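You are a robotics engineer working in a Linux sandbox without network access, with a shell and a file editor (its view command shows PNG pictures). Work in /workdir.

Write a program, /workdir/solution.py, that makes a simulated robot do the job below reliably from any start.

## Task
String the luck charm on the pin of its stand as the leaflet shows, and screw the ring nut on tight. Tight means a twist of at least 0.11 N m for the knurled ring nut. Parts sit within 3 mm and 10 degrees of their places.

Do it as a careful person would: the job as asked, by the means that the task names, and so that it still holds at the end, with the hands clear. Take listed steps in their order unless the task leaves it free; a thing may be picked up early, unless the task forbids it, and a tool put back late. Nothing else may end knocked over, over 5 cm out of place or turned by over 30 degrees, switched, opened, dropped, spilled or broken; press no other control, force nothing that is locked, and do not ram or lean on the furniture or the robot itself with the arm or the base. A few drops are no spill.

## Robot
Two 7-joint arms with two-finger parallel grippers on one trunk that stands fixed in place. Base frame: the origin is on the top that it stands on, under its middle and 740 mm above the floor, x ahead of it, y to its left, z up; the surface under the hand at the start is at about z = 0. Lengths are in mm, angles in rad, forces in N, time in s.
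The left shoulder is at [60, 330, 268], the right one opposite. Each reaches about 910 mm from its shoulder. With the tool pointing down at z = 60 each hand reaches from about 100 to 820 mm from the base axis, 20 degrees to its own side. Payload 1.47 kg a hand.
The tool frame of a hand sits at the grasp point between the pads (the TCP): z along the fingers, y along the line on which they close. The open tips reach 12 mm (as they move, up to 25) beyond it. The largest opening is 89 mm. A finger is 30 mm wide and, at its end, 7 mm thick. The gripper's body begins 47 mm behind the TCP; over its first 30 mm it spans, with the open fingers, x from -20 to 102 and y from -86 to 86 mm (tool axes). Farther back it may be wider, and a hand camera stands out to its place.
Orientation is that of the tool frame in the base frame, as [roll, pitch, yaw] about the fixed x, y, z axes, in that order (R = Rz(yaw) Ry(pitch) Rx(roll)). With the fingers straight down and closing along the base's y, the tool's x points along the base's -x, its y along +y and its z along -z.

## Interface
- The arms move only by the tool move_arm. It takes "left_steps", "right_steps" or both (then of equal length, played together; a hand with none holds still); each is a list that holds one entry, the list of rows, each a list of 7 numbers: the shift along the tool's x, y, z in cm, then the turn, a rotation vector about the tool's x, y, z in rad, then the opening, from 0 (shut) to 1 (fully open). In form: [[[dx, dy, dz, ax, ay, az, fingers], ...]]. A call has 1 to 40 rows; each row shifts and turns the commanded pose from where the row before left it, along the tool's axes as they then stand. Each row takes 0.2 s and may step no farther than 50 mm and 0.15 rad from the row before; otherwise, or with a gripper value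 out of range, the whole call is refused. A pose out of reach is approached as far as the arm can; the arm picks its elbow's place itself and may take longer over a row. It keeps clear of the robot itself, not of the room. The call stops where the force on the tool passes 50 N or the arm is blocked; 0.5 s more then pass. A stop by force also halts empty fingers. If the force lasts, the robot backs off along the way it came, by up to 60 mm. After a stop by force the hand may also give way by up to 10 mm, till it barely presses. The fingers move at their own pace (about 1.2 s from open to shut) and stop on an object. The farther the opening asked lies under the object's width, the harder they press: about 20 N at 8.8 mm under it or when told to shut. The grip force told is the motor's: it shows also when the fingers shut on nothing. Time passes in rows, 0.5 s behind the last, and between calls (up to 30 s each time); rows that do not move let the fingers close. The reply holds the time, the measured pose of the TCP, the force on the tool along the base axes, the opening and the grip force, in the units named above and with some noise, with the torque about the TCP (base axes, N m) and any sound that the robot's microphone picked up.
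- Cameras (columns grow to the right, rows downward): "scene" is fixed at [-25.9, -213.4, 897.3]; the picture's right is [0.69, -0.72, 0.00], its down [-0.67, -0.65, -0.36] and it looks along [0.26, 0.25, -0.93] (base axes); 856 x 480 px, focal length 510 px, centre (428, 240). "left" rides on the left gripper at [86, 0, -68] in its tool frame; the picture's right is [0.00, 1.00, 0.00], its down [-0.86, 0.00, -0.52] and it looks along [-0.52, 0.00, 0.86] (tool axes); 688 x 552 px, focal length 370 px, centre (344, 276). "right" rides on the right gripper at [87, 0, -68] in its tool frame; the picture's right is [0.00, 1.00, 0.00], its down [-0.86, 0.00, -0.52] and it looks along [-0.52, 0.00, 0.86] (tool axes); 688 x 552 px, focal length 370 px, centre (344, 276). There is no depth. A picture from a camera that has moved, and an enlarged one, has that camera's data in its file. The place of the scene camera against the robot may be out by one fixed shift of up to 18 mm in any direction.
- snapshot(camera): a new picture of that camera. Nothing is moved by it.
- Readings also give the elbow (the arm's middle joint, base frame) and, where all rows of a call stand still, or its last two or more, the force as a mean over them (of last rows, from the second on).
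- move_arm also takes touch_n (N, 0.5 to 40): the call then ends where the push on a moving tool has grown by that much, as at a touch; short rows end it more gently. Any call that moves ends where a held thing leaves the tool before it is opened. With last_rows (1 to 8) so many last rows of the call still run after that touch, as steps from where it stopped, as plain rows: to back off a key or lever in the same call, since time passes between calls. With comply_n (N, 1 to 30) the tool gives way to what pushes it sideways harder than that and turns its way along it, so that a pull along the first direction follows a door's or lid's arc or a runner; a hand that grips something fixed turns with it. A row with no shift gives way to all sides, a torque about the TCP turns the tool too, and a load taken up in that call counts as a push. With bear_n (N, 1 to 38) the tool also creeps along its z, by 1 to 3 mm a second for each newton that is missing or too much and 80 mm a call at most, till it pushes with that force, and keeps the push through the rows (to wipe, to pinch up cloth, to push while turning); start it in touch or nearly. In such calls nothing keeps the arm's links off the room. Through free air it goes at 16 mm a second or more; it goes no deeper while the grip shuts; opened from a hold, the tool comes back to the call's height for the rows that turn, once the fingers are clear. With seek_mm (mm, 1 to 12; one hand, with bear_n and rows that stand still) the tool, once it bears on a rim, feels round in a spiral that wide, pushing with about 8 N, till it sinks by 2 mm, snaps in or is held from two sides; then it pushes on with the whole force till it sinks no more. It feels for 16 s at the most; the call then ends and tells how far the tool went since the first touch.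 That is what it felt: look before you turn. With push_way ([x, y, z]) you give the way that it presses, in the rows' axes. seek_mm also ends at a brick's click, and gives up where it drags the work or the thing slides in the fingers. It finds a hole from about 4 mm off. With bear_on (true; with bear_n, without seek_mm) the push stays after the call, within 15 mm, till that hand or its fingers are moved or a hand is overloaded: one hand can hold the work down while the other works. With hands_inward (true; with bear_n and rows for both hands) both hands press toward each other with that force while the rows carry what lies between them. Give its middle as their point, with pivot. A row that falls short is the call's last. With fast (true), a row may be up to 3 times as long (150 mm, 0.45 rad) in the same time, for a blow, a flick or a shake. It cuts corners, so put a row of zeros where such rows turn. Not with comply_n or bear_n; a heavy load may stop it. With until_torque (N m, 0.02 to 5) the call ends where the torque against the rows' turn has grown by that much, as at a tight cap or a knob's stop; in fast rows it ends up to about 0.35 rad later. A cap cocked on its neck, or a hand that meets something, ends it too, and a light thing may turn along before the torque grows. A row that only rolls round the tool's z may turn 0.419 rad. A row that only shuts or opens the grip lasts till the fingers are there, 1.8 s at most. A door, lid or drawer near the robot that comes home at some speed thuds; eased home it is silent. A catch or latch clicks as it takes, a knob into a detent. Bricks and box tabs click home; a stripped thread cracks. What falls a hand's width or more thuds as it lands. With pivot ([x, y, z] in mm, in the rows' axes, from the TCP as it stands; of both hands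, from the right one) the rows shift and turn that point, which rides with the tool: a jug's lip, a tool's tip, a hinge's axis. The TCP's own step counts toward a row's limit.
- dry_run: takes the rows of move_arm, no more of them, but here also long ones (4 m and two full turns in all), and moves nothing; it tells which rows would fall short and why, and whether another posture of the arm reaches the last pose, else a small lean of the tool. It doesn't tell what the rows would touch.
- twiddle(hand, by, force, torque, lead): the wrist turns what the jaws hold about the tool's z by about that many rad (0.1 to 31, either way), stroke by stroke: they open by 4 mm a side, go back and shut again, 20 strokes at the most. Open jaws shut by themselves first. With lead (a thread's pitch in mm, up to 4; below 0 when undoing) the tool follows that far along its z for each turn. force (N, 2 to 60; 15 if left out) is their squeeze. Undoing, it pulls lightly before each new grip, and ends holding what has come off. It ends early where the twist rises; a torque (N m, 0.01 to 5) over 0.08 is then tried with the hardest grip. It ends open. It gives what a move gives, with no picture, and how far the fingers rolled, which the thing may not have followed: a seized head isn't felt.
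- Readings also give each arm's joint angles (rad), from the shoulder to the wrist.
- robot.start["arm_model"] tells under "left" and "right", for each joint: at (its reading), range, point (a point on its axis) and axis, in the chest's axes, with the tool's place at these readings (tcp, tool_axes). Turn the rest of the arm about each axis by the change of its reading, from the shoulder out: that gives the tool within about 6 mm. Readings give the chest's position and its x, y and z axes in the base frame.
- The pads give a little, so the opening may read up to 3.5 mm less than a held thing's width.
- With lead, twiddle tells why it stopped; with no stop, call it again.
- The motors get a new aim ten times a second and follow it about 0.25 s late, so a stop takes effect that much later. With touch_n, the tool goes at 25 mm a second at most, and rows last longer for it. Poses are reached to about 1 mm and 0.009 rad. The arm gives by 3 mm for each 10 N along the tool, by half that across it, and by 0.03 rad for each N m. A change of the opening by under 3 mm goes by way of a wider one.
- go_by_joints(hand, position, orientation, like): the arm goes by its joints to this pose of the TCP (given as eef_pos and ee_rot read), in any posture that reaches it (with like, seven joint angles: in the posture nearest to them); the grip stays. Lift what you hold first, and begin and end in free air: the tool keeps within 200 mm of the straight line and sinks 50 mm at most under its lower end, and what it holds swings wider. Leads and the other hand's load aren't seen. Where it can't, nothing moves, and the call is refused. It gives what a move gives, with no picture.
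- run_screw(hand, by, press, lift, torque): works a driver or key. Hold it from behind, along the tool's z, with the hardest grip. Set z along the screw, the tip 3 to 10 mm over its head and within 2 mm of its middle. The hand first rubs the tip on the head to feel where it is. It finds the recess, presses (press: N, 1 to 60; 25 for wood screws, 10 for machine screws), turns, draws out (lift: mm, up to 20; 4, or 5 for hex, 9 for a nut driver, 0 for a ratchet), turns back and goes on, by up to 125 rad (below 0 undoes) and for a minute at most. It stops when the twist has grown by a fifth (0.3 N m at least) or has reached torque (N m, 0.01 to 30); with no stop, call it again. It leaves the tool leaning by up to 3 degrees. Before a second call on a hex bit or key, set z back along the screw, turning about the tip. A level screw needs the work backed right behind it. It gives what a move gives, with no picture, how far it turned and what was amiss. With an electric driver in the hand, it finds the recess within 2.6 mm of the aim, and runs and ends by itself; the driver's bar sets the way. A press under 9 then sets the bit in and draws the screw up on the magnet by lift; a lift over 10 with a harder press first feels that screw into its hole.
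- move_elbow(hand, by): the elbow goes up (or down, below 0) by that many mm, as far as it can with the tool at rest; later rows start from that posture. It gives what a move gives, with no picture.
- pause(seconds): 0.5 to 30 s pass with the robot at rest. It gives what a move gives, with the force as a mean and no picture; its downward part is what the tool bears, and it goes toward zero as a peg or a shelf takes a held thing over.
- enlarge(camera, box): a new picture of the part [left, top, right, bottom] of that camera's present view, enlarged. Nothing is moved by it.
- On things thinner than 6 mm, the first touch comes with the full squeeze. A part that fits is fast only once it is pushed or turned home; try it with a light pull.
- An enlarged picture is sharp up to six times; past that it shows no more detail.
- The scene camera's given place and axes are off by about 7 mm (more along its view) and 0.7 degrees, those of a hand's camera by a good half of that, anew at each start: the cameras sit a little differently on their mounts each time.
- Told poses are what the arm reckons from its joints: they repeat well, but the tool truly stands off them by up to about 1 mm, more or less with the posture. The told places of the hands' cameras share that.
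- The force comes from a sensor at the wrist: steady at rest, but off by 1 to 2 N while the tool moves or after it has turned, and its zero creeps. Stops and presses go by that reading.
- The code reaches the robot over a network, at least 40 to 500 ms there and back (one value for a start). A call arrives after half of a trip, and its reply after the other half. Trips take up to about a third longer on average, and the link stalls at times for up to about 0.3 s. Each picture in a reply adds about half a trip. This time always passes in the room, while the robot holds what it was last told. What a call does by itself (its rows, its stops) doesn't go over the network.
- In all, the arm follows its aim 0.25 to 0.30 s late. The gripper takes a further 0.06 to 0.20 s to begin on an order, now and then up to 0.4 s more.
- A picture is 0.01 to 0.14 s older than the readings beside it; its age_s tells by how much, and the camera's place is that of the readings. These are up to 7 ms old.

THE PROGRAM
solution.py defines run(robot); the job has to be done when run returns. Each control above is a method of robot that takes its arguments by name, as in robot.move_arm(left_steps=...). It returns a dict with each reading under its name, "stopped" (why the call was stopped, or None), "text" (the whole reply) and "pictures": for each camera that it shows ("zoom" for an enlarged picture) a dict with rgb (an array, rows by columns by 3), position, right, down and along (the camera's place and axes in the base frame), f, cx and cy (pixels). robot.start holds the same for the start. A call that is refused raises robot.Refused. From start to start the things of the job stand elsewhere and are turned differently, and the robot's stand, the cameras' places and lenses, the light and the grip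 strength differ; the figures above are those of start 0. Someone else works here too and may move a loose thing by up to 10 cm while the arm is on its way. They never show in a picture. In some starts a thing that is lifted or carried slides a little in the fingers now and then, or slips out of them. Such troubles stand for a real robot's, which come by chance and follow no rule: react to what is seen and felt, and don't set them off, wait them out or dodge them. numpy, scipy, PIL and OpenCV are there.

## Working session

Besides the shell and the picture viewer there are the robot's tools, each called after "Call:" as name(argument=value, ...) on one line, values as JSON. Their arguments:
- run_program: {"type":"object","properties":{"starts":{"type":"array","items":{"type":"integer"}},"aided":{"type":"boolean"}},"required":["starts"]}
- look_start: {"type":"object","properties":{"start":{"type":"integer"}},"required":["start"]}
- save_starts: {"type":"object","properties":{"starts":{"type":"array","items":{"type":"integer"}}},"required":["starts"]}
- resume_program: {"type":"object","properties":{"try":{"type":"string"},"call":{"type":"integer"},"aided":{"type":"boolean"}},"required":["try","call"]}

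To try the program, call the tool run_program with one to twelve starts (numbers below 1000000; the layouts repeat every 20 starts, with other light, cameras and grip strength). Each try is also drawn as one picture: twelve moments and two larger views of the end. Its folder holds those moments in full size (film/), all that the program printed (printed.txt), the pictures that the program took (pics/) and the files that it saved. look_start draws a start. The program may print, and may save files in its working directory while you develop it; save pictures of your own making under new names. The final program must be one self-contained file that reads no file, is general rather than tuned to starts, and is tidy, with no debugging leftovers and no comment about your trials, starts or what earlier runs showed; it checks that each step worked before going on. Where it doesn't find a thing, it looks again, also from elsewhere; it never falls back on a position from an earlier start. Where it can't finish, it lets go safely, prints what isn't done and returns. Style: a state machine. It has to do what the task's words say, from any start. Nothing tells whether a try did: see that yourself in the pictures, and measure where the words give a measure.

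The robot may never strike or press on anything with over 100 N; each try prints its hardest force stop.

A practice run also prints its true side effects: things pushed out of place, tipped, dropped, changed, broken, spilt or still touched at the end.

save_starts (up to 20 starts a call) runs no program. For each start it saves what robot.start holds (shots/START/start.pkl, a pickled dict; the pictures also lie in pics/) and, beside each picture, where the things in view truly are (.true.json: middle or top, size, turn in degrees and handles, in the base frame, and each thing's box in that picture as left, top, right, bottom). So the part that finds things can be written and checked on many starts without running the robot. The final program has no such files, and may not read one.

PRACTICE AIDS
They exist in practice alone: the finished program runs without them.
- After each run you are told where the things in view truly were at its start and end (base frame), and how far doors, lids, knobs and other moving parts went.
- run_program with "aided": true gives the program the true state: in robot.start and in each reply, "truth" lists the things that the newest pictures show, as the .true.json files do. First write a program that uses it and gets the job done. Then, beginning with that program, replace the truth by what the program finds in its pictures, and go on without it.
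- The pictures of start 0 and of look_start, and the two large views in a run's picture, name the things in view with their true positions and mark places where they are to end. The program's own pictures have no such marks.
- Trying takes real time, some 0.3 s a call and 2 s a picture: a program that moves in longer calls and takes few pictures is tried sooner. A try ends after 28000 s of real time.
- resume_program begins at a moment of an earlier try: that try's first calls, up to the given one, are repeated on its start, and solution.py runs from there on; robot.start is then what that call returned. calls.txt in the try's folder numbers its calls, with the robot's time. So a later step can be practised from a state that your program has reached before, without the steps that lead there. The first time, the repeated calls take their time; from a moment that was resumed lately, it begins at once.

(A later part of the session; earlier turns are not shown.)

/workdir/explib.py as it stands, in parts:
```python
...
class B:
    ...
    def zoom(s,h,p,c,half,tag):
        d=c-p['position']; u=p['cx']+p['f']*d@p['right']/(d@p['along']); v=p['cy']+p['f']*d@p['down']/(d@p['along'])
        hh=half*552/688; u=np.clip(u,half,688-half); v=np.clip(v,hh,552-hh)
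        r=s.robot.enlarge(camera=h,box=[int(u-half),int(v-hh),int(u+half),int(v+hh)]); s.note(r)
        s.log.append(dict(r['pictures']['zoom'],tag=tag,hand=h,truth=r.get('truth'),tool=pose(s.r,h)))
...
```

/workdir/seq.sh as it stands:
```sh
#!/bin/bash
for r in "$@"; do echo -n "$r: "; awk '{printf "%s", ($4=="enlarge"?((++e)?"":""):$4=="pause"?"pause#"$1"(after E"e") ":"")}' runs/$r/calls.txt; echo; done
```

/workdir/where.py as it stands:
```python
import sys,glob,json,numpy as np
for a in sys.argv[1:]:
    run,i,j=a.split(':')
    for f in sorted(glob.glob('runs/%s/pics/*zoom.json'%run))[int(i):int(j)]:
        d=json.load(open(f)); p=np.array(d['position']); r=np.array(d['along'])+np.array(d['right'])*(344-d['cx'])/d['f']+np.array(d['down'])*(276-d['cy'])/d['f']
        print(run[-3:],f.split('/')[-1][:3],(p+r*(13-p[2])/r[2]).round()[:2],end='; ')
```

View /workdir/v/m.png

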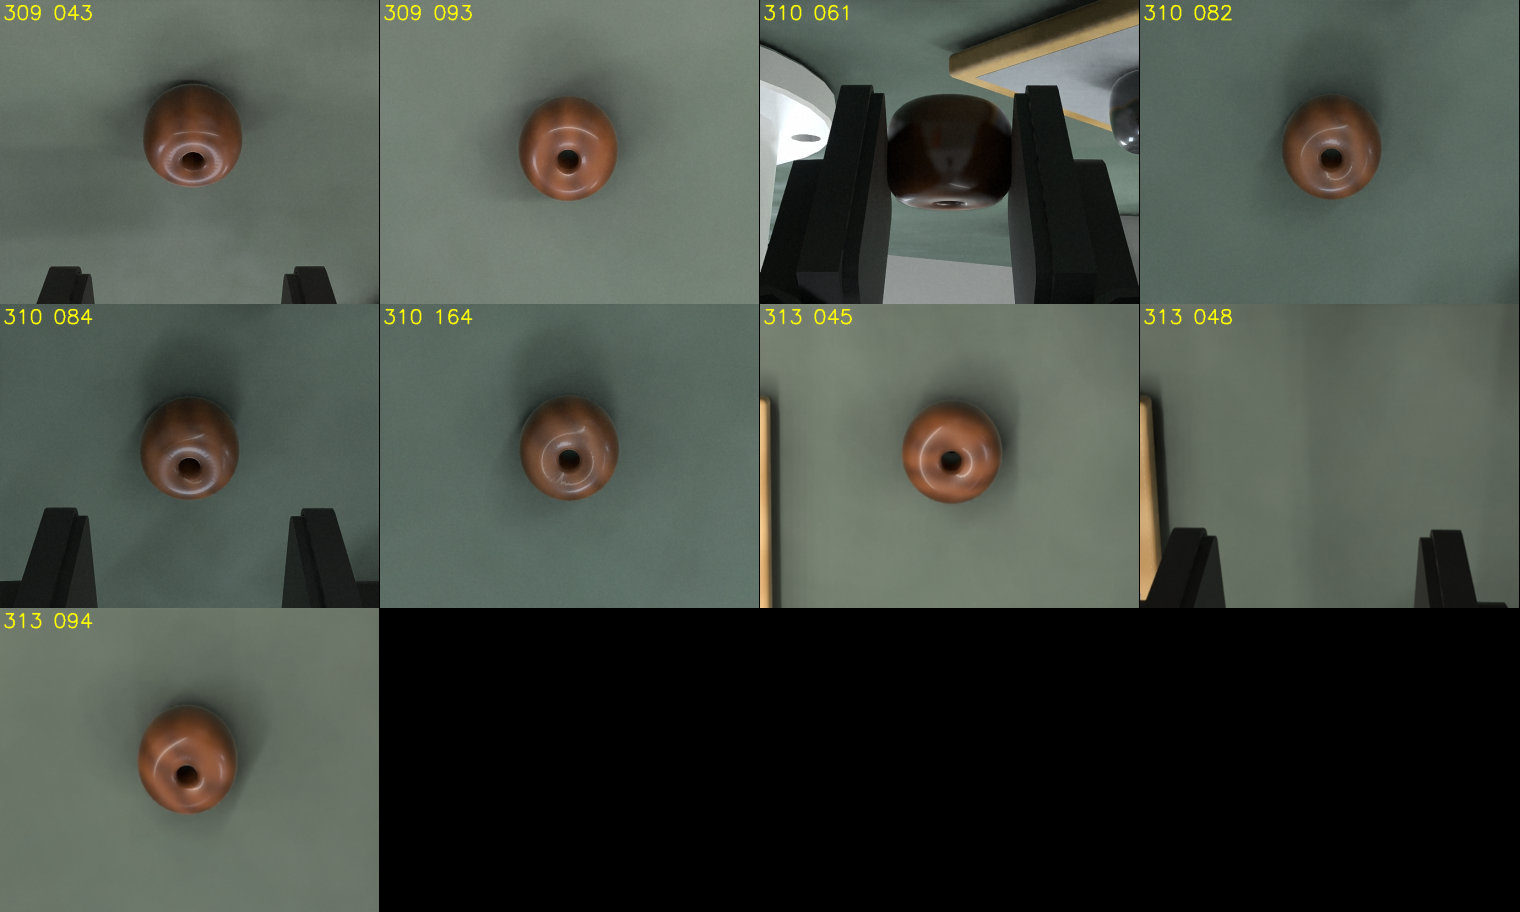

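Call:
run_program(starts=[315,316,317,318,319,320,326,328])

```text
start 315: the program ran to its end; ended at 758 s after 400 calls; force stops 0; side effects: none; picture: runs/043_start315/film.png
truly, at the start (base frame, mm): stringing stand middle [293.0, -63.0, 106.0], turned -88.0 degrees; rosewood bead middle [206.0, 109.0, 9.0], turned 176.0 degrees; large brass coin middle [285.0, -200.0, 19.0], turned -90.0 degrees; jade disc middle [355.0, -200.0, 23.0], turned -90.0 degrees; lacquer bead middle [224.0, 187.0, 13.0], turned 67.0 degrees; jade disc middle [355.0, -275.0, 23.0], turned -90.0 degrees; large brass coin middle [285.0, -275.0, 19.0], turned -90.0 degrees; porcelain bead middle [364.0, 265.0, 9.0], turned -169.0 degrees; luck charm leaflet middle [518.0, -116.0, 133.0], turned -88.0 degrees; amber bead middle [355.0, 70.0, 18.0], turned -90.0 degrees; coin board middle [320.0, -265.0, 11.0], turned -90.0 degrees; bead board middle [320.0, 135.0, 4.0], turned -90.0 degrees; onyx bead middle [285.0, 200.0, 17.0], turned -90.0 degrees
truly, at the end (base frame, mm): stringing stand middle [293.0, -63.0, 106.0], turned -88.0 degrees; jade disc middle [293.0, -63.0, 143.0], turned -52.0 degrees; lacquer bead middle [292.0, -62.0, 160.0], turned 76.0 degrees; jade disc middle [292.0, -63.0, 178.0], turned -61.0 degrees; large brass coin middle [292.0, -63.0, 184.0], turned -43.0 degrees; porcelain bead middle [293.0, -63.0, 193.0], turned 144.0 degrees; knurled ring nut middle [293.0, -63.0, 221.0], turned -178.0 degrees; red t-shirt middle [199.0, 707.0, 43.0], its own corners (two of the hem, then the upper outer ends) [[118.0, 719.0, 7.0], [207.0, 734.0, 6.0], [218.0, 607.0, 6.0], [145.0, 783.0, 7.0]], the middle of its top edge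 [287.0, 647.0, 7.0], 16% lying open; bamboo washing basket middle [100.0, 700.0, 38.0], turned -90.0 degrees; coin board middle [320.0, -265.0, 11.0], turned -90.0 degrees; onyx bead middle [285.0, 200.0, 17.0], turned -90.0 degrees; checked towel middle [-6.0, 700.0, 22.0], its own corners [[-98.0, 799.0, 31.0], [-98.0, 593.0, 34.0], [89.0, 606.0, 6.0], [100.0, 817.0, 6.0]], 36% lying open
Setback with the ring nut in PICK: the right arm was stopped in row 8 (right hand): the held thing left the tool; the commanded pose is now the measured one
The luck charm is strung, and the ring nut is tight.

start 316: the program ran to its end; ended at 653 s after 367 calls; force stops 0; side effects: none; picture: runs/043_start316/film.png
truly, at the start (base frame, mm): stringing stand middle [173.0, 79.0, 106.0], turned -81.0 degrees; rosewood bead middle [334.0, 365.0, 9.0], turned -141.0 degrees; large brass coin middle [185.0, -50.0, 19.0], turned -90.0 degrees; jade disc middle [255.0, -50.0, 23.0], turned -90.0 degrees; lacquer bead middle [284.0, 420.0, 13.0], turned -96.0 degrees; jade disc middle [255.0, -125.0, 23.0], turned -90.0 degrees; large brass coin middle [185.0, -125.0, 19.0], turned -90.0 degrees; porcelain bead middle [250.0, 336.0, 17.0], turned -18.0 degrees; knurled ring nut middle [180.0, -175.0, 27.0], turned 111.0 degrees; luck charm leaflet middle [430.0, 85.0, 133.0], turned -90.0 degrees; coin board middle [220.0, -115.0, 11.0], turned -90.0 degrees; amber bead middle [255.0, 220.0, 18.0], turned -90.0 degrees; bead board middle [220.0, 285.0, 4.0], turned -90.0 degrees; onyx bead middle [185.0, 350.0, 17.0], turned -90.0 degrees
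truly, at the end (base frame, mm): stringing stand middle [173.0, 79.0, 106.0], turned -81.0 degrees; rosewood bead middle [173.0, 80.0, 127.0], turned 130.0 degrees; jade disc middle [173.0, 79.0, 143.0], turned -59.0 degrees; lacquer bead middle [173.0, 80.0, 160.0], turned 169.0 degrees; jade disc middle [173.0, 80.0, 178.0], turned -50.0 degrees; large brass coin middle [173.0, 80.0, 184.0], turned -54.0 degrees; porcelain bead middle [173.0, 80.0, 193.0], turned -59.0 degrees; knurled ring nut middle [173.0, 79.0, 221.0], turned 90.0 degrees; onyx bead middle [185.0, 350.0, 17.0], turned -90.0 degrees; bead board middle [220.0, 285.0, 4.0], turned -90.0 degrees; amber bead middle [255.0, 220.0, 18.0], turned -90.0 degrees; coin board middle [220.0, -115.0, 11.0], turned -90.0 degrees
The luck charm is strung, and the ring nut is tight.

start 317: the program ran to its end; ended at 788 s after 459 calls; force stops 0; side effects: none; picture: runs/043_start317/film.png
truly, at the start (base frame, mm): stringing stand middle [309.0, 46.0, 106.0], turned -179.0 degrees; rosewood bead middle [256.0, -98.0, 9.0], turned -55.0 degrees; large brass coin middle [335.0, -100.0, 19.0], turned -90.0 degrees; jade disc middle [405.0, -100.0, 23.0], turned -90.0 degrees; lacquer bead middle [501.0, 320.0, 13.0], turned 164.0 degrees; jade disc middle [405.0, -175.0, 23.0], turned -90.0 degrees; large brass coin middle [335.0, -175.0, 19.0], turned -90.0 degrees; porcelain bead middle [251.0, 197.0, 9.0], turned -175.0 degrees; knurled ring nut middle [420.0, 31.0, 19.0], turned 87.0 degrees; amber bead middle [385.0, 194.0, 18.0], turned -89.0 degrees; bead board middle [349.0, 259.0, 4.0], turned -89.0 degrees; onyx bead middle [313.0, 323.0, 17.0], turned -89.0 degrees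; coin board middle [370.0, -165.0, 11.0], turned -90.0 degrees; luck charm leaflet middle [574.0, 7.0, 133.0], turned -91.0 degrees
truly, at the end (base frame, mm): stringing stand middle [309.0, 46.0, 106.0], turned -179.0 degrees; jade disc middle [309.0, 46.0, 143.0], turned -76.0 degrees; lacquer bead middle [309.0, 46.0, 160.0], turned -153.0 degrees; jade disc middle [309.0, 46.0, 178.0], turned -66.0 degrees; large brass coin middle [309.0, 47.0, 184.0], turned -51.0 degrees; porcelain bead middle [309.0, 47.0, 193.0], turned 145.0 degrees; knurled ring nut middle [309.0, 46.0, 221.0], turned 62.0 degrees; onyx bead middle [313.0, 323.0, 17.0], turned -89.0 degrees; red t-shirt middle [249.0, 807.0, 43.0], its own corners (two of the hem, then the upper outer ends) [[168.0, 819.0, 7.0], [257.0, 834.0, 6.0], [268.0, 707.0, 6.0], [195.0, 883.0, 7.0]], the middle of its top edge [337.0, 747.0, 7.0], 16% lying open; bamboo washing basket middle [150.0, 800.0, 38.0], turned -90.0 degrees; bead board middle [349.0, 259.0, 4.0], turned -89.0 degrees; coin board middle [370.0, -165.0, 11.0], turned -90.0 degrees
Setback with the lacquer bead in PICK: the left arm was stopped in row 8 (left hand): the held thing left the tool; the commanded pose is now the measured one
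Setback with the lacquer bead in FIND_PIN: the left arm was stopped in row 7 (left hand): the held thing left the tool; the commanded pose is now the measured one
The luck charm is strung, and the ring nut is tight.

start 318: the program ran to its end; ended at 782 s after 360 calls; force stops 0; side effects: none; picture: runs/043_start318/film.png
truly, at the start (base frame, mm): stringing stand middle [284.0, 85.0, 106.0], turned -109.0 degrees; rosewood bead middle [135.0, 146.0, 9.0], turned 43.0 degrees; large brass coin middle [235.0, -50.0, 19.0], turned -90.0 degrees; jade disc middle [305.0, -50.0, 23.0], turned -90.0 degrees; lacquer bead middle [351.0, 224.0, 13.0], turned 14.0 degrees; jade disc middle [305.0, -125.0, 23.0], turned -90.0 degrees; large brass coin middle [235.0, -125.0, 19.0], turned -90.0 degrees; porcelain bead middle [380.0, 387.0, 9.0], turned 29.0 degrees; knurled ring nut middle [307.0, -189.0, 27.0], turned 46.0 degrees; luck charm leaflet middle [480.0, 85.0, 133.0], turned -90.0 degrees; amber bead middle [293.0, 249.0, 18.0], turned -88.0 degrees; coin board middle [270.0, -115.0, 11.0], turned -90.0 degrees; bead board middle [256.0, 313.0, 4.0], turned -88.0 degrees; onyx bead middle [218.0, 376.0, 17.0], turned -88.0 degrees
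truly, at the end (base frame, mm): stringing stand middle [284.0, 85.0, 106.0], turned -109.0 degrees; jade disc middle [284.0, 85.0, 143.0], turned -74.0 degrees; lacquer bead middle [284.0, 85.0, 160.0], turned 42.0 degrees; jade disc middle [284.0, 85.0, 178.0], turned -51.0 degrees; large brass coin middle [284.0, 85.0, 184.0], turned -62.0 degrees; porcelain bead middle [285.0, 85.0, 193.0], turned -23.0 degrees; knurled ring nut middle [284.0, 85.0, 221.0], turned 55.0 degrees; onyx bead middle [218.0, 376.0, 17.0], turned -88.0 degrees; bead board middle [256.0, 313.0, 4.0], turned -88.0 degrees; amber bead middle [293.0, 249.0, 18.0], turned -88.0 degrees; red t-shirt middle [149.0, 857.0, 43.0], its own corners (two of the hem, then the upper outer ends) [[68.0, 869.0, 7.0], [157.0, 884.0, 6.0], [168.0, 757.0, 6.0], [95.0, 933.0, 7.0]], the middle of its top edge [237.0, 797.0, 7.0], 16% lying open; coin board middle [270.0, -115.0, 11.0], turned -90.0 degrees
The luck charm is strung, and the ring nut is tight.

start 319: the program ran to its end; ended at 789 s after 412 calls; force stops 0; side effects: none; picture: runs/043_start319/film.png
truly, at the start (base frame, mm): stringing stand middle [252.0, -13.0, 106.0], turned -12.0 degrees; rosewood bead middle [362.0, 286.0, 17.0], turned 17.0 degrees; large brass coin middle [335.0, -150.0, 19.0], turned -90.0 degrees; jade disc middle [405.0, -150.0, 23.0], turned -90.0 degrees; lacquer bead middle [375.0, 214.0, 21.0], turned 96.0 degrees; jade disc middle [405.0, -225.0, 23.0], turned -90.0 degrees; large brass coin middle [335.0, -225.0, 19.0], turned -90.0 degrees; porcelain bead middle [493.0, 263.0, 9.0], turned 90.0 degrees; knurled ring nut middle [456.0, -213.0, 19.0], turned -116.0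 degrees; luck charm leaflet middle [580.0, -15.0, 133.0], turned -90.0 degrees; amber bead middle [408.0, 150.0, 18.0], turned -85.0 degrees; coin board middle [370.0, -215.0, 11.0], turned -90.0 degrees; bead board middle [367.0, 212.0, 4.0], turned -85.0 degrees; onyx bead middle [326.0, 273.0, 17.0], turned -85.0 degrees
truly, at the end (base frame, mm): stringing stand middle [252.0, -13.0, 106.0], turned -12.0 degrees; rosewood bead middle [252.0, -13.0, 127.0], turned 71.0 degrees; lacquer bead middle [252.0, -14.0, 160.0], turned 60.0 degrees; jade disc middle [252.0, -13.0, 178.0], turned -55.0 degrees; large brass coin middle [252.0, -13.0, 184.0], turned -43.0 degrees; porcelain bead middle [252.0, -13.0, 193.0], turned 47.0 degrees; knurled ring nut middle [252.0, -13.0, 221.0], turned -156.0 degrees; red t-shirt middle [249.0, 757.0, 43.0], its own corners (two of the hem, then the upper outer ends) [[168.0, 769.0, 7.0], [257.0, 784.0, 6.0], [268.0, 657.0, 6.0], [195.0, 833.0, 7.0]], the middle of its top edge [337.0, 697.0, 7.0], 16% lying open; bamboo washing basket middle [150.0, 750.0, 38.0], turned -90.0 degrees; onyx bead middle [326.0, 273.0, 17.0], turned -85.0 degrees; coin board middle [370.0, -215.0, 11.0], turned -90.0 degrees; checked towel middle [44.0, 750.0, 22.0], its own corners [[-48.0, 849.0, 31.0], [-48.0, 643.0, 34.0], [139.0, 656.0, 6.0], [150.0, 867.0, 6.0]], 36% lying open; bead board middle [367.0, 212.0, 4.0], turned -85.0 degrees
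Setback with the rosewood bead in PICK: the fingers have shut to 14 mm
The luck charm is strung, and the ring nut is tight.

start 320: the program ran to its end; ended at 676 s after 361 calls; force stops 0; side effects: none; picture: runs/043_start320/film.png
truly, at the start (base frame, mm): stringing stand middle [245.0, -15.0, 106.0], turned 168.0 degrees; rosewood bead middle [367.0, 256.0, 9.0], turned -83.0 degrees; large brass coin middle [235.0, -150.0, 19.0], turned -90.0 degrees; jade disc middle [305.0, -150.0, 23.0], turned -90.0 degrees; lacquer bead middle [285.0, 221.0, 21.0], turned 12.0 degrees; jade disc middle [305.0, -225.0, 23.0], turned -90.0 degrees; large brass coin middle [235.0, -225.0, 19.0], turned -90.0 degrees; porcelain bead middle [173.0, 255.0, 9.0], turned 151.0 degrees; knurled ring nut middle [351.0, -90.0, 19.0], turned 176.0 degrees; luck charm leaflet middle [477.0, -54.0, 133.0], turned -90.0 degrees; amber bead middle [308.0, 149.0, 18.0], turned -92.0 degrees; coin board middle [270.0, -215.0, 11.0], turned -90.0 degrees; bead board middle [275.0, 215.0, 4.0], turned -92.0 degrees; onyx bead middle [243.0, 281.0, 17.0], turned -92.0 degrees
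truly, at the end (base frame, mm): stringing stand middle [245.0, -15.0, 106.0], turned 168.0 degrees; rosewood bead middle [246.0, -15.0, 127.0], turned -131.0 degrees; jade disc middle [245.0, -15.0, 143.0], turned -52.0 degrees; lacquer bead middle [245.0, -14.0, 160.0], turned -40.0 degrees; jade disc middle [245.0, -15.0, 178.0], turned -41.0 degrees; large brass coin middle [245.0, -15.0, 184.0], turned -57.0 degrees; porcelain bead middle [245.0, -15.0, 193.0], turned 129.0 degrees; knurled ring nut middle [245.0, -15.0, 221.0], turned 115.0 degrees; red t-shirt middle [149.0, 757.0, 43.0], its own corners (two of the hem, then the upper outer ends) [[68.0, 769.0, 7.0], [157.0, 784.0, 6.0], [168.0, 657.0, 6.0], [95.0, 833.0, 7.0]], the middle of its top edge [237.0, 697.0, 7.0], 16% lying open; onyx bead middle [243.0, 281.0, 17.0], turned -92.0 degrees; coin board middle [270.0, -215.0, 11.0], turned -90.0 degrees; bamboo washing basket middle [50.0, 750.0, 38.0], turned -90.0 degrees; bead board middle [275.0, 215.0, 4.0], turned -92.0 degrees
The luck charm is strung, and the ring nut is tight.

start 326: the program ran to its end; ended at 765 s after 373 calls; force stops 0; side effects: none; picture: runs/043_start326/film.png
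truly, at the start (base frame, mm): stringing stand middle [341.0, 40.0, 106.0], turned -91.0 degrees; rosewood bead middle [264.0, -95.0, 9.0], turned -38.0 degrees; large brass coin middle [335.0, -100.0, 19.0], turned -90.0 degrees; jade disc middle [405.0, -100.0, 23.0], turned -90.0 degrees; lacquer bead middle [241.0, 234.0, 13.0], turned -103.0 degrees; jade disc middle [405.0, -175.0, 23.0], turned -90.0 degrees; large brass coin middle [335.0, -175.0, 19.0], turned -90.0 degrees; porcelain bead middle [473.0, 326.0, 9.0], turned 143.0 degrees; knurled ring nut middle [456.0, -209.0, 21.0], turned -78.0 degrees; coin board middle [370.0, -165.0, 11.0], turned -90.0 degrees; luck charm leaflet middle [569.0, 39.0, 133.0], turned -92.0 degrees; amber bead middle [405.0, 170.0, 18.0], turned -90.0 degrees; bead board middle [370.0, 235.0, 4.0], turned -90.0 degrees; onyx bead middle [335.0, 300.0, 17.0], turned -90.0 degrees
truly, at the end (base frame, mm): stringing stand middle [341.0, 40.0, 106.0], turned -91.0 degrees; jade disc middle [342.0, 40.0, 143.0], turned -71.0 degrees; lacquer bead middle [342.0, 40.0, 160.0], turned -124.0 degrees; jade disc middle [342.0, 39.0, 178.0], turned -70.0 degrees; large brass coin middle [342.0, 39.0, 184.0], turned -55.0 degrees; porcelain bead middle [342.0, 39.0, 193.0], turned 107.0 degrees; knurled ring nut middle [341.0, 40.0, 221.0], turned -68.0 degrees; onyx bead middle [335.0, 300.0, 17.0], turned -90.0 degrees; bamboo washing basket middle [150.0, 800.0, 38.0], turned -90.0 degrees; bead board middle [370.0, 235.0, 4.0], turned -90.0 degrees; coin board middle [369.0, -165.0, 11.0], turned -90.0 degrees
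The luck charm is strung, and the ring nut is tight.

start 328: the program ran to its end; ended at 678 s after 356 calls; force stops 0; side effects: none; picture: runs/043_start328/film.png
truly, at the start (base frame, mm): stringing stand middle [336.0, -79.0, 106.0], turned 89.0 degrees; rosewood bead middle [152.0, -187.0, 9.0], turned 93.0 degrees; large brass coin middle [291.0, -201.0, 19.0], turned -88.0 degrees; jade disc middle [361.0, -199.0, 23.0], turned -88.0 degrees; lacquer bead middle [399.0, 270.0, 13.0], turned -165.0 degrees; jade disc middle [363.0, -274.0, 23.0], turned -88.0 degrees; large brass coin middle [293.0, -276.0, 19.0], turned -88.0 degrees; porcelain bead middle [210.0, -95.0, 9.0], turned -31.0 degrees; knurled ring nut middle [224.0, -238.0, 19.0], turned 1.0 degrees; luck charm leaflet middle [520.0, -56.0, 133.0], turned -89.0 degrees; amber bead middle [361.0, 70.0, 18.0], turned -82.0 degrees; bead board middle [317.0, 130.0, 4.0], turned -82.0 degrees; coin board middle [328.0, -265.0, 11.0], turned -88.0 degrees; onyx bead middle [273.0, 189.0, 17.0], turned -82.0 degrees; braiding stand leaflet middle [531.0, -305.0, 813.0], turned -90.0 degrees
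truly, at the end (base frame, mm): stringing stand middle [336.0, -79.0, 106.0], turned 89.0 degrees; jade disc middle [336.0, -78.0, 143.0], turned -68.0 degrees; lacquer bead middle [336.0, -79.0, 160.0], turned 142.0 degrees; jade disc middle [336.0, -79.0, 178.0], turned -67.0 degrees; large brass coin middle [336.0, -78.0, 184.0], turned -50.0 degrees; porcelain bead middle [336.0, -79.0, 193.0], turned -24.0 degrees; knurled ring nut middle [336.0, -79.0, 221.0], turned -7.0 degrees; red t-shirt middle [199.0, 707.0, 43.0], its own corners (two of the hem, then the upper outer ends) [[118.0, 719.0, 7.0], [207.0, 734.0, 6.0], [218.0, 607.0, 6.0], [145.0, 783.0, 7.0]], the middle of its top edge [287.0, 647.0, 7.0], 16% lying open; bamboo washing basket middle [100.0, 700.0, 38.0], turned -90.0 degrees; coin board middle [328.0, -265.0, 11.0], turned -88.0 degrees; checked towel middle [-6.0, 700.0, 22.0], its own corners [[-98.0, 799.0, 31.0], [-98.0, 593.0, 34.0], [89.0, 606.0, 6.0], [100.0, 817.0, 6.0]], 36% lying open
The luck charm is strung, and the ring nut is tight.
```

```bash
cd /workdir && python3 - <<'E'
import glob,cv2,numpy as np
I=[]
for r in sorted(glob.glob('runs/04[23]_*')):
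    Z=sorted(glob.glob(r+'/pics/*zoom.png'))
    im=cv2.resize(cv2.imread(Z[-1]),(250,200))[::-1,::-1].copy()
    cv2.putText(im,r[-3:],(5,22),0,.7,(0,255,255),2); I.append(im[:,:]) 
while len(I)%6: I.append(I[0]*0)
cv2.imwrite('v/m.png',np.vstack([np.hstack(I[i:i+6]) for i in range(0,len(I),6)]))
E
./seq.sh 043_start315 043_start317 043_start319; python3 where.py 043_start319:0:4 043_start317:21:30 043_start315:49:54
```

```text
043_start315: pause#324(after E51) 
043_start317: pause#163(after E23) pause#214(after E26) 
043_start319: pause#45(after E2) 
319 045 [366. 292.]; 319 049 [366. 294.]; 319 100 [354. 259.]; 319 102 [351. 258.]; 317 180 [500. 326.]; 317 182 [500. 324.]; 317 229 [509. 323.]; 317 232 [505. 322.]; 317 239 [512. 344.]; 317 284 [533. 326.]; 317 286 [529. 325.]; 317 295 [529. 325.]; 317 297 [529. 325.]; 315 354 [ 231. -430.]; 315 356 [ 232. -429.]; 315 401 [ 233. -434.]; 315 403 [ 232. -433.]; 315 411 [ 183. -433.]; 
```

View /workdir/v/m.png

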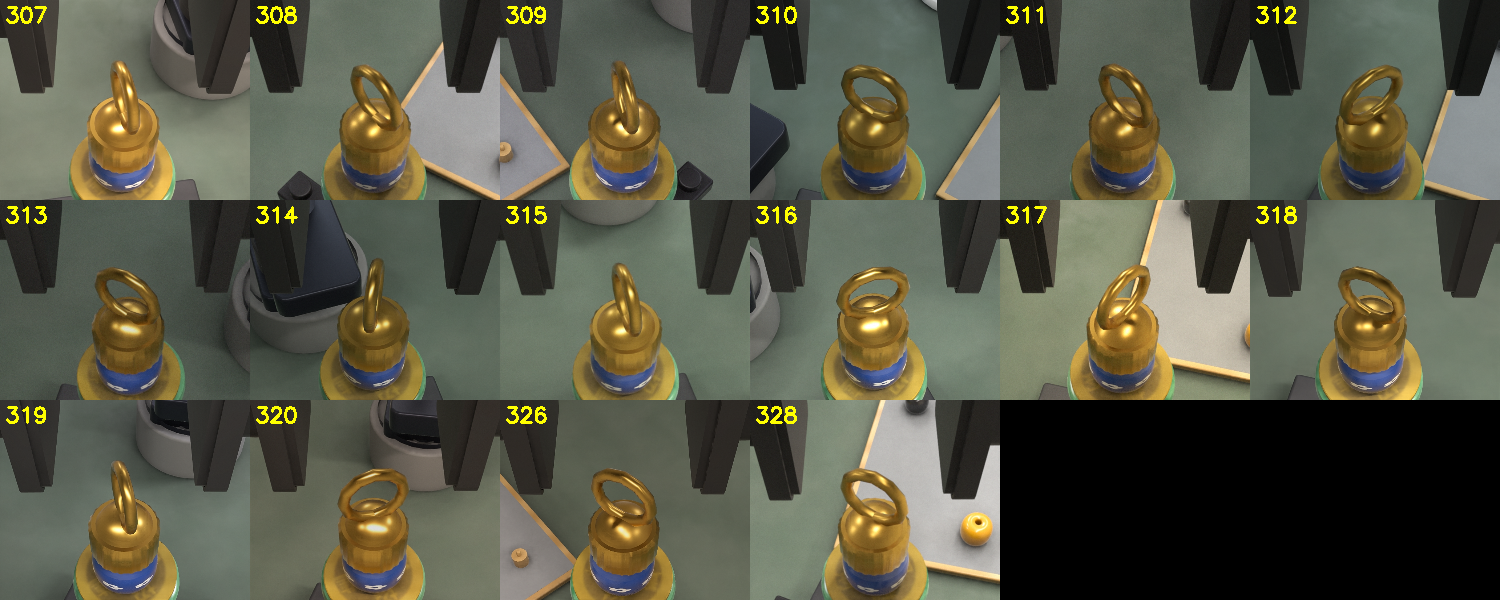

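Call:
run_program(starts=[4321,5022,7723,9104,12345,20007,31410,65533])

```text
start 4321: the program ran to its end; ended at 716 s after 357 calls; force stops 0; side effects: none; picture: runs/044_start4321/film.png
truly, at the start (base frame, mm): stringing stand middle [210.0, -61.0, 106.0], turned -95.0 degrees; rosewood bead middle [332.0, -105.0, 9.0], turned 30.0 degrees; large brass coin middle [235.0, -200.0, 19.0], turned -90.0 degrees; jade disc middle [305.0, -200.0, 23.0], turned -90.0 degrees; lacquer bead middle [264.0, 266.0, 13.0], turned -35.0 degrees; jade disc middle [305.0, -275.0, 23.0], turned -90.0 degrees; large brass coin middle [235.0, -275.0, 19.0], turned -90.0 degrees; porcelain bead middle [272.0, 121.0, 17.0], turned -115.0 degrees; knurled ring nut middle [162.0, -214.0, 19.0], turned -85.0 degrees; luck charm leaflet middle [474.0, -68.0, 133.0], turned -91.0 degrees; amber bead middle [307.0, 82.0, 18.0], turned -89.0 degrees; bead board middle [270.0, 146.0, 4.0], turned -89.0 degrees; coin board middle [270.0, -265.0, 11.0], turned -90.0 degrees; onyx bead middle [234.0, 210.0, 17.0], turned -89.0 degrees
truly, at the end (base frame, mm): stringing stand middle [210.0, -61.0, 106.0], turned -95.0 degrees; jade disc middle [210.0, -60.0, 143.0], turned -39.0 degrees; lacquer bead middle [210.0, -60.0, 160.0], turned -86.0 degrees; jade disc middle [210.0, -61.0, 178.0], turned -50.0 degrees; large brass coin middle [211.0, -61.0, 184.0], turned -63.0 degrees; porcelain bead middle [211.0, -61.0, 193.0], turned -143.0 degrees; knurled ring nut middle [210.0, -61.0, 221.0], turned -92.0 degrees; red t-shirt middle [149.0, 707.0, 43.0], its own corners (two of the hem, then the upper outer ends) [[68.0, 719.0, 7.0], [157.0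, 734.0, 6.0], [168.0, 607.0, 6.0], [95.0, 783.0, 7.0]], the middle of its top edge [237.0, 647.0, 7.0], 16% lying open; coin board middle [270.0, -265.0, 11.0], turned -90.0 degrees; bamboo washing basket middle [50.0, 700.0, 38.0], turned -90.0 degrees; onyx bead middle [234.0, 210.0, 17.0], turned -89.0 degrees
The luck charm is strung, and the ring nut is tight.

start 5022: the program ran to its end; ended at 1629 s after 868 calls; force stops 0; side effects: none; picture: runs/044_start5022/film.png
truly, at the start (base frame, mm): stringing stand middle [283.0, 37.0, 106.0], turned -74.0 degrees; rosewood bead middle [371.0, 311.0, 17.0], turned -154.0 degrees; large brass coin middle [335.0, -100.0, 19.0], turned -90.0 degrees; jade disc middle [405.0, -100.0, 23.0], turned -90.0 degrees; lacquer bead middle [382.0, 264.0, 21.0], turned -97.0 degrees; jade disc middle [405.0, -175.0, 23.0], turned -90.0 degrees; large brass coin middle [335.0, -175.0, 19.0], turned -90.0 degrees; porcelain bead middle [358.0, 218.0, 17.0], turned -173.0 degrees; knurled ring nut middle [451.0, -316.0, 19.0], turned 81.0 degrees; luck charm leaflet middle [565.0, 109.0, 133.0], turned -87.0 degrees; amber bead middle [398.0, 188.0, 18.0], turned -81.0 degrees; coin board middle [370.0, -165.0, 11.0], turned -90.0 degrees; bead board middle [353.0, 247.0, 4.0], turned -81.0 degrees; onyx bead middle [308.0, 306.0, 17.0], turned -81.0 degrees
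truly, at the end (base frame, mm): stringing stand middle [283.0, 37.0, 106.0], turned -74.0 degrees; rosewood bead middle [283.0, 37.0, 127.0], turned 165.0 degrees; large brass coin middle [311.0, -71.0, 9.0], turned -71.0 degrees; jade disc middle [400.0, -87.0, 23.0], turned -89.0 degrees; lacquer bead middle [382.0, 264.0, 21.0], turned -97.0 degrees; jade disc middle [403.0, -162.0, 23.0], turned -89.0 degrees; large brass coin middle [334.0, -166.0, 19.0], turned -87.0 degrees; porcelain bead middle [358.0, 218.0, 17.0], turned -173.0 degrees; coin board middle [368.0, -153.0, 11.0], turned -87.0 degrees; luck charm leaflet middle [565.0, 109.0, 133.0], turned -87.0 degrees; onyx bead middle [308.0, 306.0, 17.0], turned -81.0 degrees; amber bead middle [398.0, 188.0, 18.0], turned -81.0 degrees; bamboo washing basket middle [150.0, 800.0, 38.0], turned -90.0 degrees; bead board middle [353.0, 247.0, 4.0], turned -81.0 degrees
Setback with the brass coin in PICK: the fingers have shut to 28 mm
Setback with the brass coin in APPROACH: no grasp suits it
Setback with the brass coin in PICK: the fingers have shut to 26 mm
Setback with the brass coin in PICK: the fingers have shut to 26 mm
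Setback with the brass coin in PICK: the fingers have shut to 28 mm
Setback with the brass coin in RECOVER: the right arm fell short of its aim
Setback with the brass coin in PICK: the fingers have shut to 29 mm
Setback with the brass coin in PICK: the fingers have shut to 30 mm
Setback with the brass coin in RECOVER: the right arm fell short of its aim
Setback with the brass coin in PICK: the fingers have shut to 29 mm
Setback with the brass coin in PICK: the fingers have shut to 30 mm
Setback with the brass coin in PICK: the fingers have shut to 28 mm
Setback with the brass coin in PICK: the fingers have shut to 30 mm
Setback with the brass coin in WITHDRAW: the right arm fell short of its aim
Not done: brass coin, jade disc, lacquer bead, jade disc, brass coin, porcelain bead, ring nut. The ring nut is not tight.

start 7723: the program ran to its end; ended at 644 s after 364 calls; force stops 0; side effects: none; picture: runs/044_start7723/film.png
truly, at the start (base frame, mm): stringing stand middle [184.0, 38.0, 106.0], turned 80.0 degrees; rosewood bead middle [270.0, 262.0, 17.0], turned -88.0 degrees; large brass coin middle [235.0, -100.0, 19.0], turned -90.0 degrees; jade disc middle [305.0, -100.0, 23.0], turned -90.0 degrees; lacquer bead middle [335.0, 95.0, 13.0], turned -131.0 degrees; jade disc middle [305.0, -175.0, 23.0], turned -90.0 degrees; large brass coin middle [235.0, -175.0, 19.0], turned -90.0 degrees; porcelain bead middle [367.0, 340.0, 9.0], turned 147.0 degrees; knurled ring nut middle [165.0, -121.0, 19.0], turned 29.0 degrees; luck charm leaflet middle [480.0, 35.0, 133.0], turned -90.0 degrees; amber bead middle [292.0, 181.0, 18.0], turned -91.0 degrees; coin board middle [270.0, -165.0, 11.0], turned -90.0 degrees; bead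 board middle [258.0, 247.0, 4.0], turned -91.0 degrees; onyx bead middle [224.0, 312.0, 17.0], turned -91.0 degrees
truly, at the end (base frame, mm): stringing stand middle [184.0, 38.0, 106.0], turned 80.0 degrees; rosewood bead middle [184.0, 37.0, 127.0], turned -143.0 degrees; jade disc middle [184.0, 38.0, 143.0], turned -63.0 degrees; lacquer bead middle [184.0, 38.0, 160.0], turned -151.0 degrees; jade disc middle [184.0, 38.0, 178.0], turned -39.0 degrees; large brass coin middle [184.0, 38.0, 184.0], turned -44.0 degrees; porcelain bead middle [184.0, 38.0, 193.0], turned 82.0 degrees; knurled ring nut middle [184.0, 38.0, 221.0], turned 41.0 degrees; onyx bead middle [224.0, 312.0, 17.0], turned -91.0 degrees; red t-shirt middle [149.0, 807.0, 43.0], its own corners (two of the hem, then the upper outer ends) [[68.0, 819.0, 7.0], [157.0, 834.0, 6.0], [168.0, 707.0, 6.0], [95.0, 883.0, 7.0]], the middle of its top edge [237.0, 747.0, 7.0], 16% lying open; bead board middle [258.0, 247.0, 4.0], turned -91.0 degrees; coin board middle [270.0, -165.0, 11.0], turned -90.0 degrees
The luck charm is strung, and the ring nut is tight.

start 9104: the program ran to its end; ended at 651 s after 365 calls; force stops 0; side effects: none; picture: runs/044_start9104/film.png
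truly, at the start (base frame, mm): stringing stand middle [239.0, -16.0, 106.0], turned -96.0 degrees; rosewood bead middle [204.0, 208.0, 17.0], turned -104.0 degrees; large brass coin middle [235.0, -150.0, 19.0], turned -90.0 degrees; jade disc middle [305.0, -150.0, 23.0], turned -90.0 degrees; lacquer bead middle [297.0, 263.0, 21.0], turned -119.0 degrees; jade disc middle [305.0, -225.0, 23.0], turned -90.0 degrees; large brass coin middle [235.0, -225.0, 19.0], turned -90.0 degrees; porcelain bead middle [349.0, 75.0, 9.0], turned 36.0 degrees; knurled ring nut middle [353.0, -2.0, 19.0], turned -69.0 degrees; luck charm leaflet middle [480.0, -15.0, 133.0], turned -90.0 degrees; coin board middle [270.0, -215.0, 11.0], turned -90.0 degrees; amber bead middle [301.0, 165.0, 18.0], turned -77.0 degrees; bead board middle [253.0, 221.0, 4.0], turned -77.0 degrees; onyx bead middle [204.0, 277.0, 17.0], turned -77.0 degrees
truly, at the end (base frame, mm): stringing stand middle [239.0, -16.0, 106.0], turned -96.0 degrees; rosewood bead middle [239.0, -16.0, 127.0], turned -130.0 degrees; jade disc middle [240.0, -15.0, 143.0], turned -47.0 degrees; lacquer bead middle [239.0, -16.0, 160.0], turned -177.0 degrees; jade disc middle [240.0, -15.0, 178.0], turned -39.0 degrees; large brass coin middle [239.0, -16.0, 184.0], turned -55.0 degrees; porcelain bead middle [240.0, -15.0, 193.0], turned 34.0 degrees; knurled ring nut middle [239.0, -16.0, 221.0], turned -91.0 degrees; onyx bead middle [204.0, 277.0, 17.0], turned -77.0 degrees; coin board middle [270.0, -215.0, 11.0], turned -90.0 degrees; bamboo washing basket middle [50.0, 750.0, 38.0], turned -90.0 degrees; bead board middle [253.0, 221.0, 4.0], turned -77.0 degrees
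The luck charm is strung, and the ring nut is tight.

start 12345: the program ran to its end; ended at 633 s after 356 calls; force stops 0; side effects: none; picture: runs/044_start12345/film.png
truly, at the start (base frame, mm): stringing stand middle [281.0, -116.0, 106.0], turned -84.0 degrees; rosewood bead middle [349.0, 73.0, 17.0], turned 74.0 degrees; large brass coin middle [285.0, -250.0, 19.0], turned -90.0 degrees; jade disc middle [355.0, -250.0, 23.0], turned -90.0 degrees; lacquer bead middle [338.0, 250.0, 13.0], turned 165.0 degrees; jade disc middle [355.0, -325.0, 23.0], turned -90.0 degrees; large brass coin middle [285.0, -325.0, 19.0], turned -90.0 degrees; porcelain bead middle [401.0, -135.0, 9.0], turned -41.0 degrees; knurled ring nut middle [293.0, -467.0, 19.0], turned 163.0 degrees; luck charm leaflet middle [530.0, -115.0, 133.0], turned -90.0 degrees; amber bead middle [337.0, 24.0, 18.0], turned -85.0 degrees; bead board middle [297.0, 86.0, 4.0], turned -85.0 degrees; coin board middle [320.0, -315.0, 11.0], turned -90.0 degrees; onyx bead middle [257.0, 148.0, 17.0], turned -85.0 degrees
truly, at the end (base frame, mm): stringing stand middle [281.0, -116.0, 106.0], turned -84.0 degrees; rosewood bead middle [280.0, -115.0, 127.0], turned 58.0 degrees; jade disc middle [281.0, -116.0, 143.0], turned -50.0 degrees; lacquer bead middle [280.0, -116.0, 160.0], turned 126.0 degrees; jade disc middle [280.0, -116.0, 178.0], turned -57.0 degrees; large brass coin middle [281.0, -116.0, 184.0], turned -57.0 degrees; porcelain bead middle [280.0, -116.0, 193.0], turned -16.0 degrees; knurled ring nut middle [281.0, -116.0, 221.0], turned -164.0 degrees; red t-shirt middle [199.0, 657.0, 43.0], its own corners (two of the hem, then the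 upper outer ends) [[118.0, 669.0, 7.0], [207.0, 684.0, 6.0], [218.0, 557.0, 6.0], [145.0, 733.0, 7.0]], the middle of its top edge [287.0, 597.0, 7.0], 16% lying open; coin board middle [320.0, -315.0, 11.0], turned -90.0 degrees; bamboo washing basket middle [100.0, 650.0, 38.0], turned -90.0 degrees; checked towel middle [-6.0, 650.0, 22.0], its own corners [[-98.0, 749.0, 31.0], [-98.0, 543.0, 34.0], [89.0, 556.0, 6.0], [100.0, 767.0, 6.0]], 36% lying open
The luck charm is strung, and the ring nut is tight.

start 20007: the program ran to its end; ended at 2469 s after 1455 calls; force stops 0; side effects: none; picture: runs/044_start20007/film.png
truly, at the start (base frame, mm): stringing stand middle [189.0, -124.0, 106.0], turned -93.0 degrees; large brass coin middle [185.0, -250.0, 19.0], turned -90.0 degrees; jade disc middle [255.0, -250.0, 23.0], turned -90.0 degrees; lacquer bead middle [337.0, 164.0, 13.0], turned 123.0 degrees; jade disc middle [255.0, -325.0, 23.0], turned -90.0 degrees; large brass coin middle [185.0, -325.0, 19.0], turned -90.0 degrees; porcelain bead middle [317.0, 248.0, 9.0], turned -9.0 degrees; knurled ring nut middle [272.0, -403.0, 27.0], turned 141.0 degrees; luck charm leaflet middle [419.0, -108.0, 133.0], turned -91.0 degrees; amber bead middle [238.0, 34.0, 18.0], turned -90.0 degrees
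truly, at the end (base frame, mm): stringing stand middle [189.0, -124.0, 106.0], turned -93.0 degrees; rosewood bead middle [189.0, -124.0, 127.0], turned -13.0 degrees; large brass coin middle [189.0, -124.0, 137.0], turned -127.0 degrees; jade disc middle [189.0, -124.0, 143.0], turned -31.0 degrees; lacquer bead middle [189.0, -125.0, 160.0], turned 154.0 degrees; jade disc middle [190.0, -125.0, 178.0], turned -33.0 degrees; large brass coin middle [189.0, -125.0, 184.0], turned -60.0 degrees; porcelain bead middle [189.0, -125.0, 193.0], turned 13.0 degrees; knurled ring nut middle [189.0, -124.0, 221.0], turned -171.0 degrees; red t-shirt middle [99.0, 657.0, 43.0], its own corners (two of the hem, then the upper outer ends) [[18.0, 669.0, 7.0], [107.0, 684.0, 6.0], [118.0, 557.0, 6.0], [45.0, 733.0, 7.0]], the middle of its top edge [187.0, 597.0, 7.0], 16% lying open; coin board middle [221.0, -315.0, 11.0], turned -91.0 degrees; bamboo washing basket middle [0.0, 650.0, 38.0], turned -90.0 degrees
Setback with the brass coin in FIND_PIN: the right arm was stopped (right hand): the held thing left the tool; the commanded pose is now the measured one
Setback with the brass coin in DRAW_OUT: there is no way to draw it out
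Setback with the brass coin in DRAW_OUT: there is no way to draw it out
Setback with the brass coin in APPROACH: the left arm fell short of its aim
Setback with the brass coin in PICK: the left arm was stopped in row 4 (left hand): the held thing left the tool; the commanded pose is now the measured one
Setback with the brass coin in DRAW_OUT: there is no way to draw it out
Setback with the brass coin in APPROACH: the left arm fell short of its aim
Setback with the brass coin in DRAW_OUT: there is no way to draw it out
Setback with the brass coin in PICK: the left arm was stopped in row 3 (left hand): the held thing left the tool; the commanded pose is now the measured one
Setback with the brass coin in PUT_DOWN: the left arm was stopped (left hand): the held thing left the tool; the commanded pose is now the measured one
The luck charm is strung, and the ring nut is tight.

start 31410: the program ran to its end; ended at 880 s after 443 calls; force stops 0; side effects: none; picture: runs/044_start31410/film.png
truly, at the start (base frame, mm): stringing stand middle [152.0, -15.0, 106.0], turned 18.0 degrees; rosewood bead middle [165.0, 300.0, 9.0], turned 19.0 degrees; large brass coin middle [185.0, -150.0, 19.0], turned -90.0 degrees; jade disc middle [255.0, -150.0, 23.0], turned -90.0 degrees; lacquer bead middle [207.0, 386.0, 13.0], turned 40.0 degrees; jade disc middle [255.0, -225.0, 23.0], turned -90.0 degrees; large brass coin middle [185.0, -225.0, 19.0], turned -90.0 degrees; porcelain bead middle [305.0, 320.0, 9.0], turned 79.0 degrees; knurled ring nut middle [139.0, -203.0, 19.0], turned 102.0 degrees; luck charm leaflet middle [415.0, -10.0, 133.0], turned -91.0 degrees; amber bead middle [255.0, 120.0, 18.0], turned -90.0 degrees; coin board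 middle [220.0, -215.0, 11.0], turned -90.0 degrees; bead board middle [220.0, 185.0, 4.0], turned -90.0 degrees; onyx bead middle [185.0, 250.0, 17.0], turned -90.0 degrees
truly, at the end (base frame, mm): stringing stand middle [152.0, -15.0, 106.0], turned 18.0 degrees; rosewood bead middle [152.0, -15.0, 127.0], turned 34.0 degrees; jade disc middle [152.0, -15.0, 143.0], turned -161.0 degrees; lacquer bead middle [152.0, -15.0, 160.0], turned -26.0 degrees; jade disc middle [152.0, -15.0, 178.0], turned -112.0 degrees; large brass coin middle [152.0, -15.0, 184.0], turned -60.0 degrees; porcelain bead middle [152.0, -14.0, 193.0], turned 14.0 degrees; knurled ring nut middle [152.0, -15.0, 221.0], turned 7.0 degrees; red t-shirt middle [99.0, 757.0, 43.0], its own corners (two of the hem, then the upper outer ends) [[18.0, 769.0, 7.0], [107.0, 784.0, 6.0], [118.0, 657.0, 6.0], [45.0, 833.0, 7.0]], the middle of its top edge [187.0, 697.0, 7.0], 16% lying open; onyx bead middle [185.0, 250.0, 17.0], turned -90.0 degrees; coin board middle [220.0, -215.0, 11.0], turned -90.0 degrees
The luck charm is strung, and the ring nut is tight.

start 65533: the program ran to its end; ended at 725 s after 376 calls; force stops 0; side effects: none; picture: runs/044_start65533/film.png
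truly, at the start (base frame, mm): stringing stand middle [167.0, -71.0, 106.0], turned -85.0 degrees; rosewood bead middle [106.0, 62.0, 9.0], turned -131.0 degrees; large brass coin middle [185.0, -200.0, 19.0], turned -90.0 degrees; jade disc middle [255.0, -200.0, 23.0], turned -90.0 degrees; lacquer bead middle [222.0, 270.0, 13.0], turned -139.0 degrees; jade disc middle [255.0, -275.0, 23.0], turned -90.0 degrees; large brass coin middle [185.0, -275.0, 19.0], turned -90.0 degrees; porcelain bead middle [300.0, -86.0, 9.0], turned -90.0 degrees; knurled ring nut middle [292.0, -129.0, 19.0], turned -55.0 degrees; luck charm leaflet middle [426.0, -54.0, 133.0], turned -89.0 degrees; amber bead middle [256.0, 79.0, 18.0], turned -94.0 degrees; coin board middle [220.0, -265.0, 11.0], turned -90.0 degrees; bead board middle [225.0, 146.0, 4.0], turned -94.0 degrees
truly, at the end (base frame, mm): stringing stand middle [167.0, -71.0, 106.0], turned -85.0 degrees; jade disc middle [166.0, -71.0, 143.0], turned -42.0 degrees; lacquer bead middle [166.0, -70.0, 160.0], turned 150.0 degrees; jade disc middle [167.0, -71.0, 178.0], turned -46.0 degrees; large brass coin middle [166.0, -71.0, 184.0], turned -63.0 degrees; porcelain bead middle [166.0, -71.0, 193.0], turned -102.0 degrees; knurled ring nut middle [167.0, -71.0, 221.0], turned -107.0 degrees; red t-shirt middle [99.0, 707.0, 43.0], its own corners (two of the hem, then the upper outer ends) [[18.0, 719.0, 7.0], [107.0, 734.0, 6.0], [118.0, 607.0, 6.0], [45.0, 783.0, 7.0]], the middle of its top edge [187.0, 647.0, 7.0], 16% lying open; coin board middle [220.0, -265.0, 11.0], turned -90.0 degrees; bamboo washing basket middle [0.0, 700.0, 38.0], turned -90.0 degrees; onyx bead middle [194.0, 213.0, 17.0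], turned -94.0 degrees
The luck charm is strung, and the ring nut is tight.
```

```bash
cd /workdir && ./seq.sh 044_start5022 044_start20007; python3 where.py 044_start5022:7:45; python3 - <<'E'
import glob,cv2,numpy as np
Z=sorted(glob.glob('runs/044_start5022/pics/*zoom.png'))[8::2]
I=[]
for f in Z:
    im=cv2.resize(cv2.imread(f),(250,200)); cv2.putText(im,f.split('/')[-1][:3],(5,22),0,.7,(0,255,255),2); I.append(im)
while len(I)%6: I.append(I[0]*0)
cv2.imwrite('v/m.png',np.vstack([np.hstack(I[i:i+6]) for i in range(0,len(I),6)]))
E
```

```text
044_start5022: pause#82(after E9) pause#140(after E15) pause#193(after E19) pause#274(after E23) pause#358(after E27) pause#362(after E27) pause#444(after E31) pause#528(after E35) pause#532(after E35) pause#614(after E39) pause#698(after E43) pause#782(after E47) 
044_start20007: pause#155(after E16) pause#203(after E20) pause#253(after E24) pause#336(after E27) pause#445(after E31) pause#547(after E35) pause#647(after E38) pause#762(after E42) pause#874(after E46) pause#1005(after E51) 
022 090 [329. -96.]; 022 093 [329. -98.]; 022 140 [ 329. -103.]; 022 143 [ 332. -106.]; 022 151 [ 360. -106.]; 022 154 [ 340. -106.]; 022 163 [336. -82.]; 022 165 [328. -98.]; 022 205 [ 328. -103.]; 022 207 [ 333. -106.]; 022 216 [ 360. -105.]; 022 218 [ 340. -107.]; 022 293 [317. -92.]; 022 296 [316. -95.]; 022 304 [ 334. -115.]; 022 306 [ 326. -105.]; 022 380 [307. -97.]; 022 382 [306. -95.]; 022 391 [318. -93.]; 022 393 [306. -94.]; 022 470 [311. -83.]; 022 472 [315. -80.]; 022 481 [318. -93.]; 022 483 [313. -81.]; 022 557 [310. -78.]; 022 559 [314. -77.]; 022 569 [319. -89.]; 022 571 [315. -77.]; 022 646 [305. -87.]; 022 649 [304. -84.]; 022 658 [324. -72.]; 022 660 [312. -73.]; 022 733 [302. -83.]; 022 735 [301. -81.]; 022 744 [321. -69.];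 022 746 [308. -72.]; 022 819 [298. -79.]; 022 821 [299. -77.]; 
```

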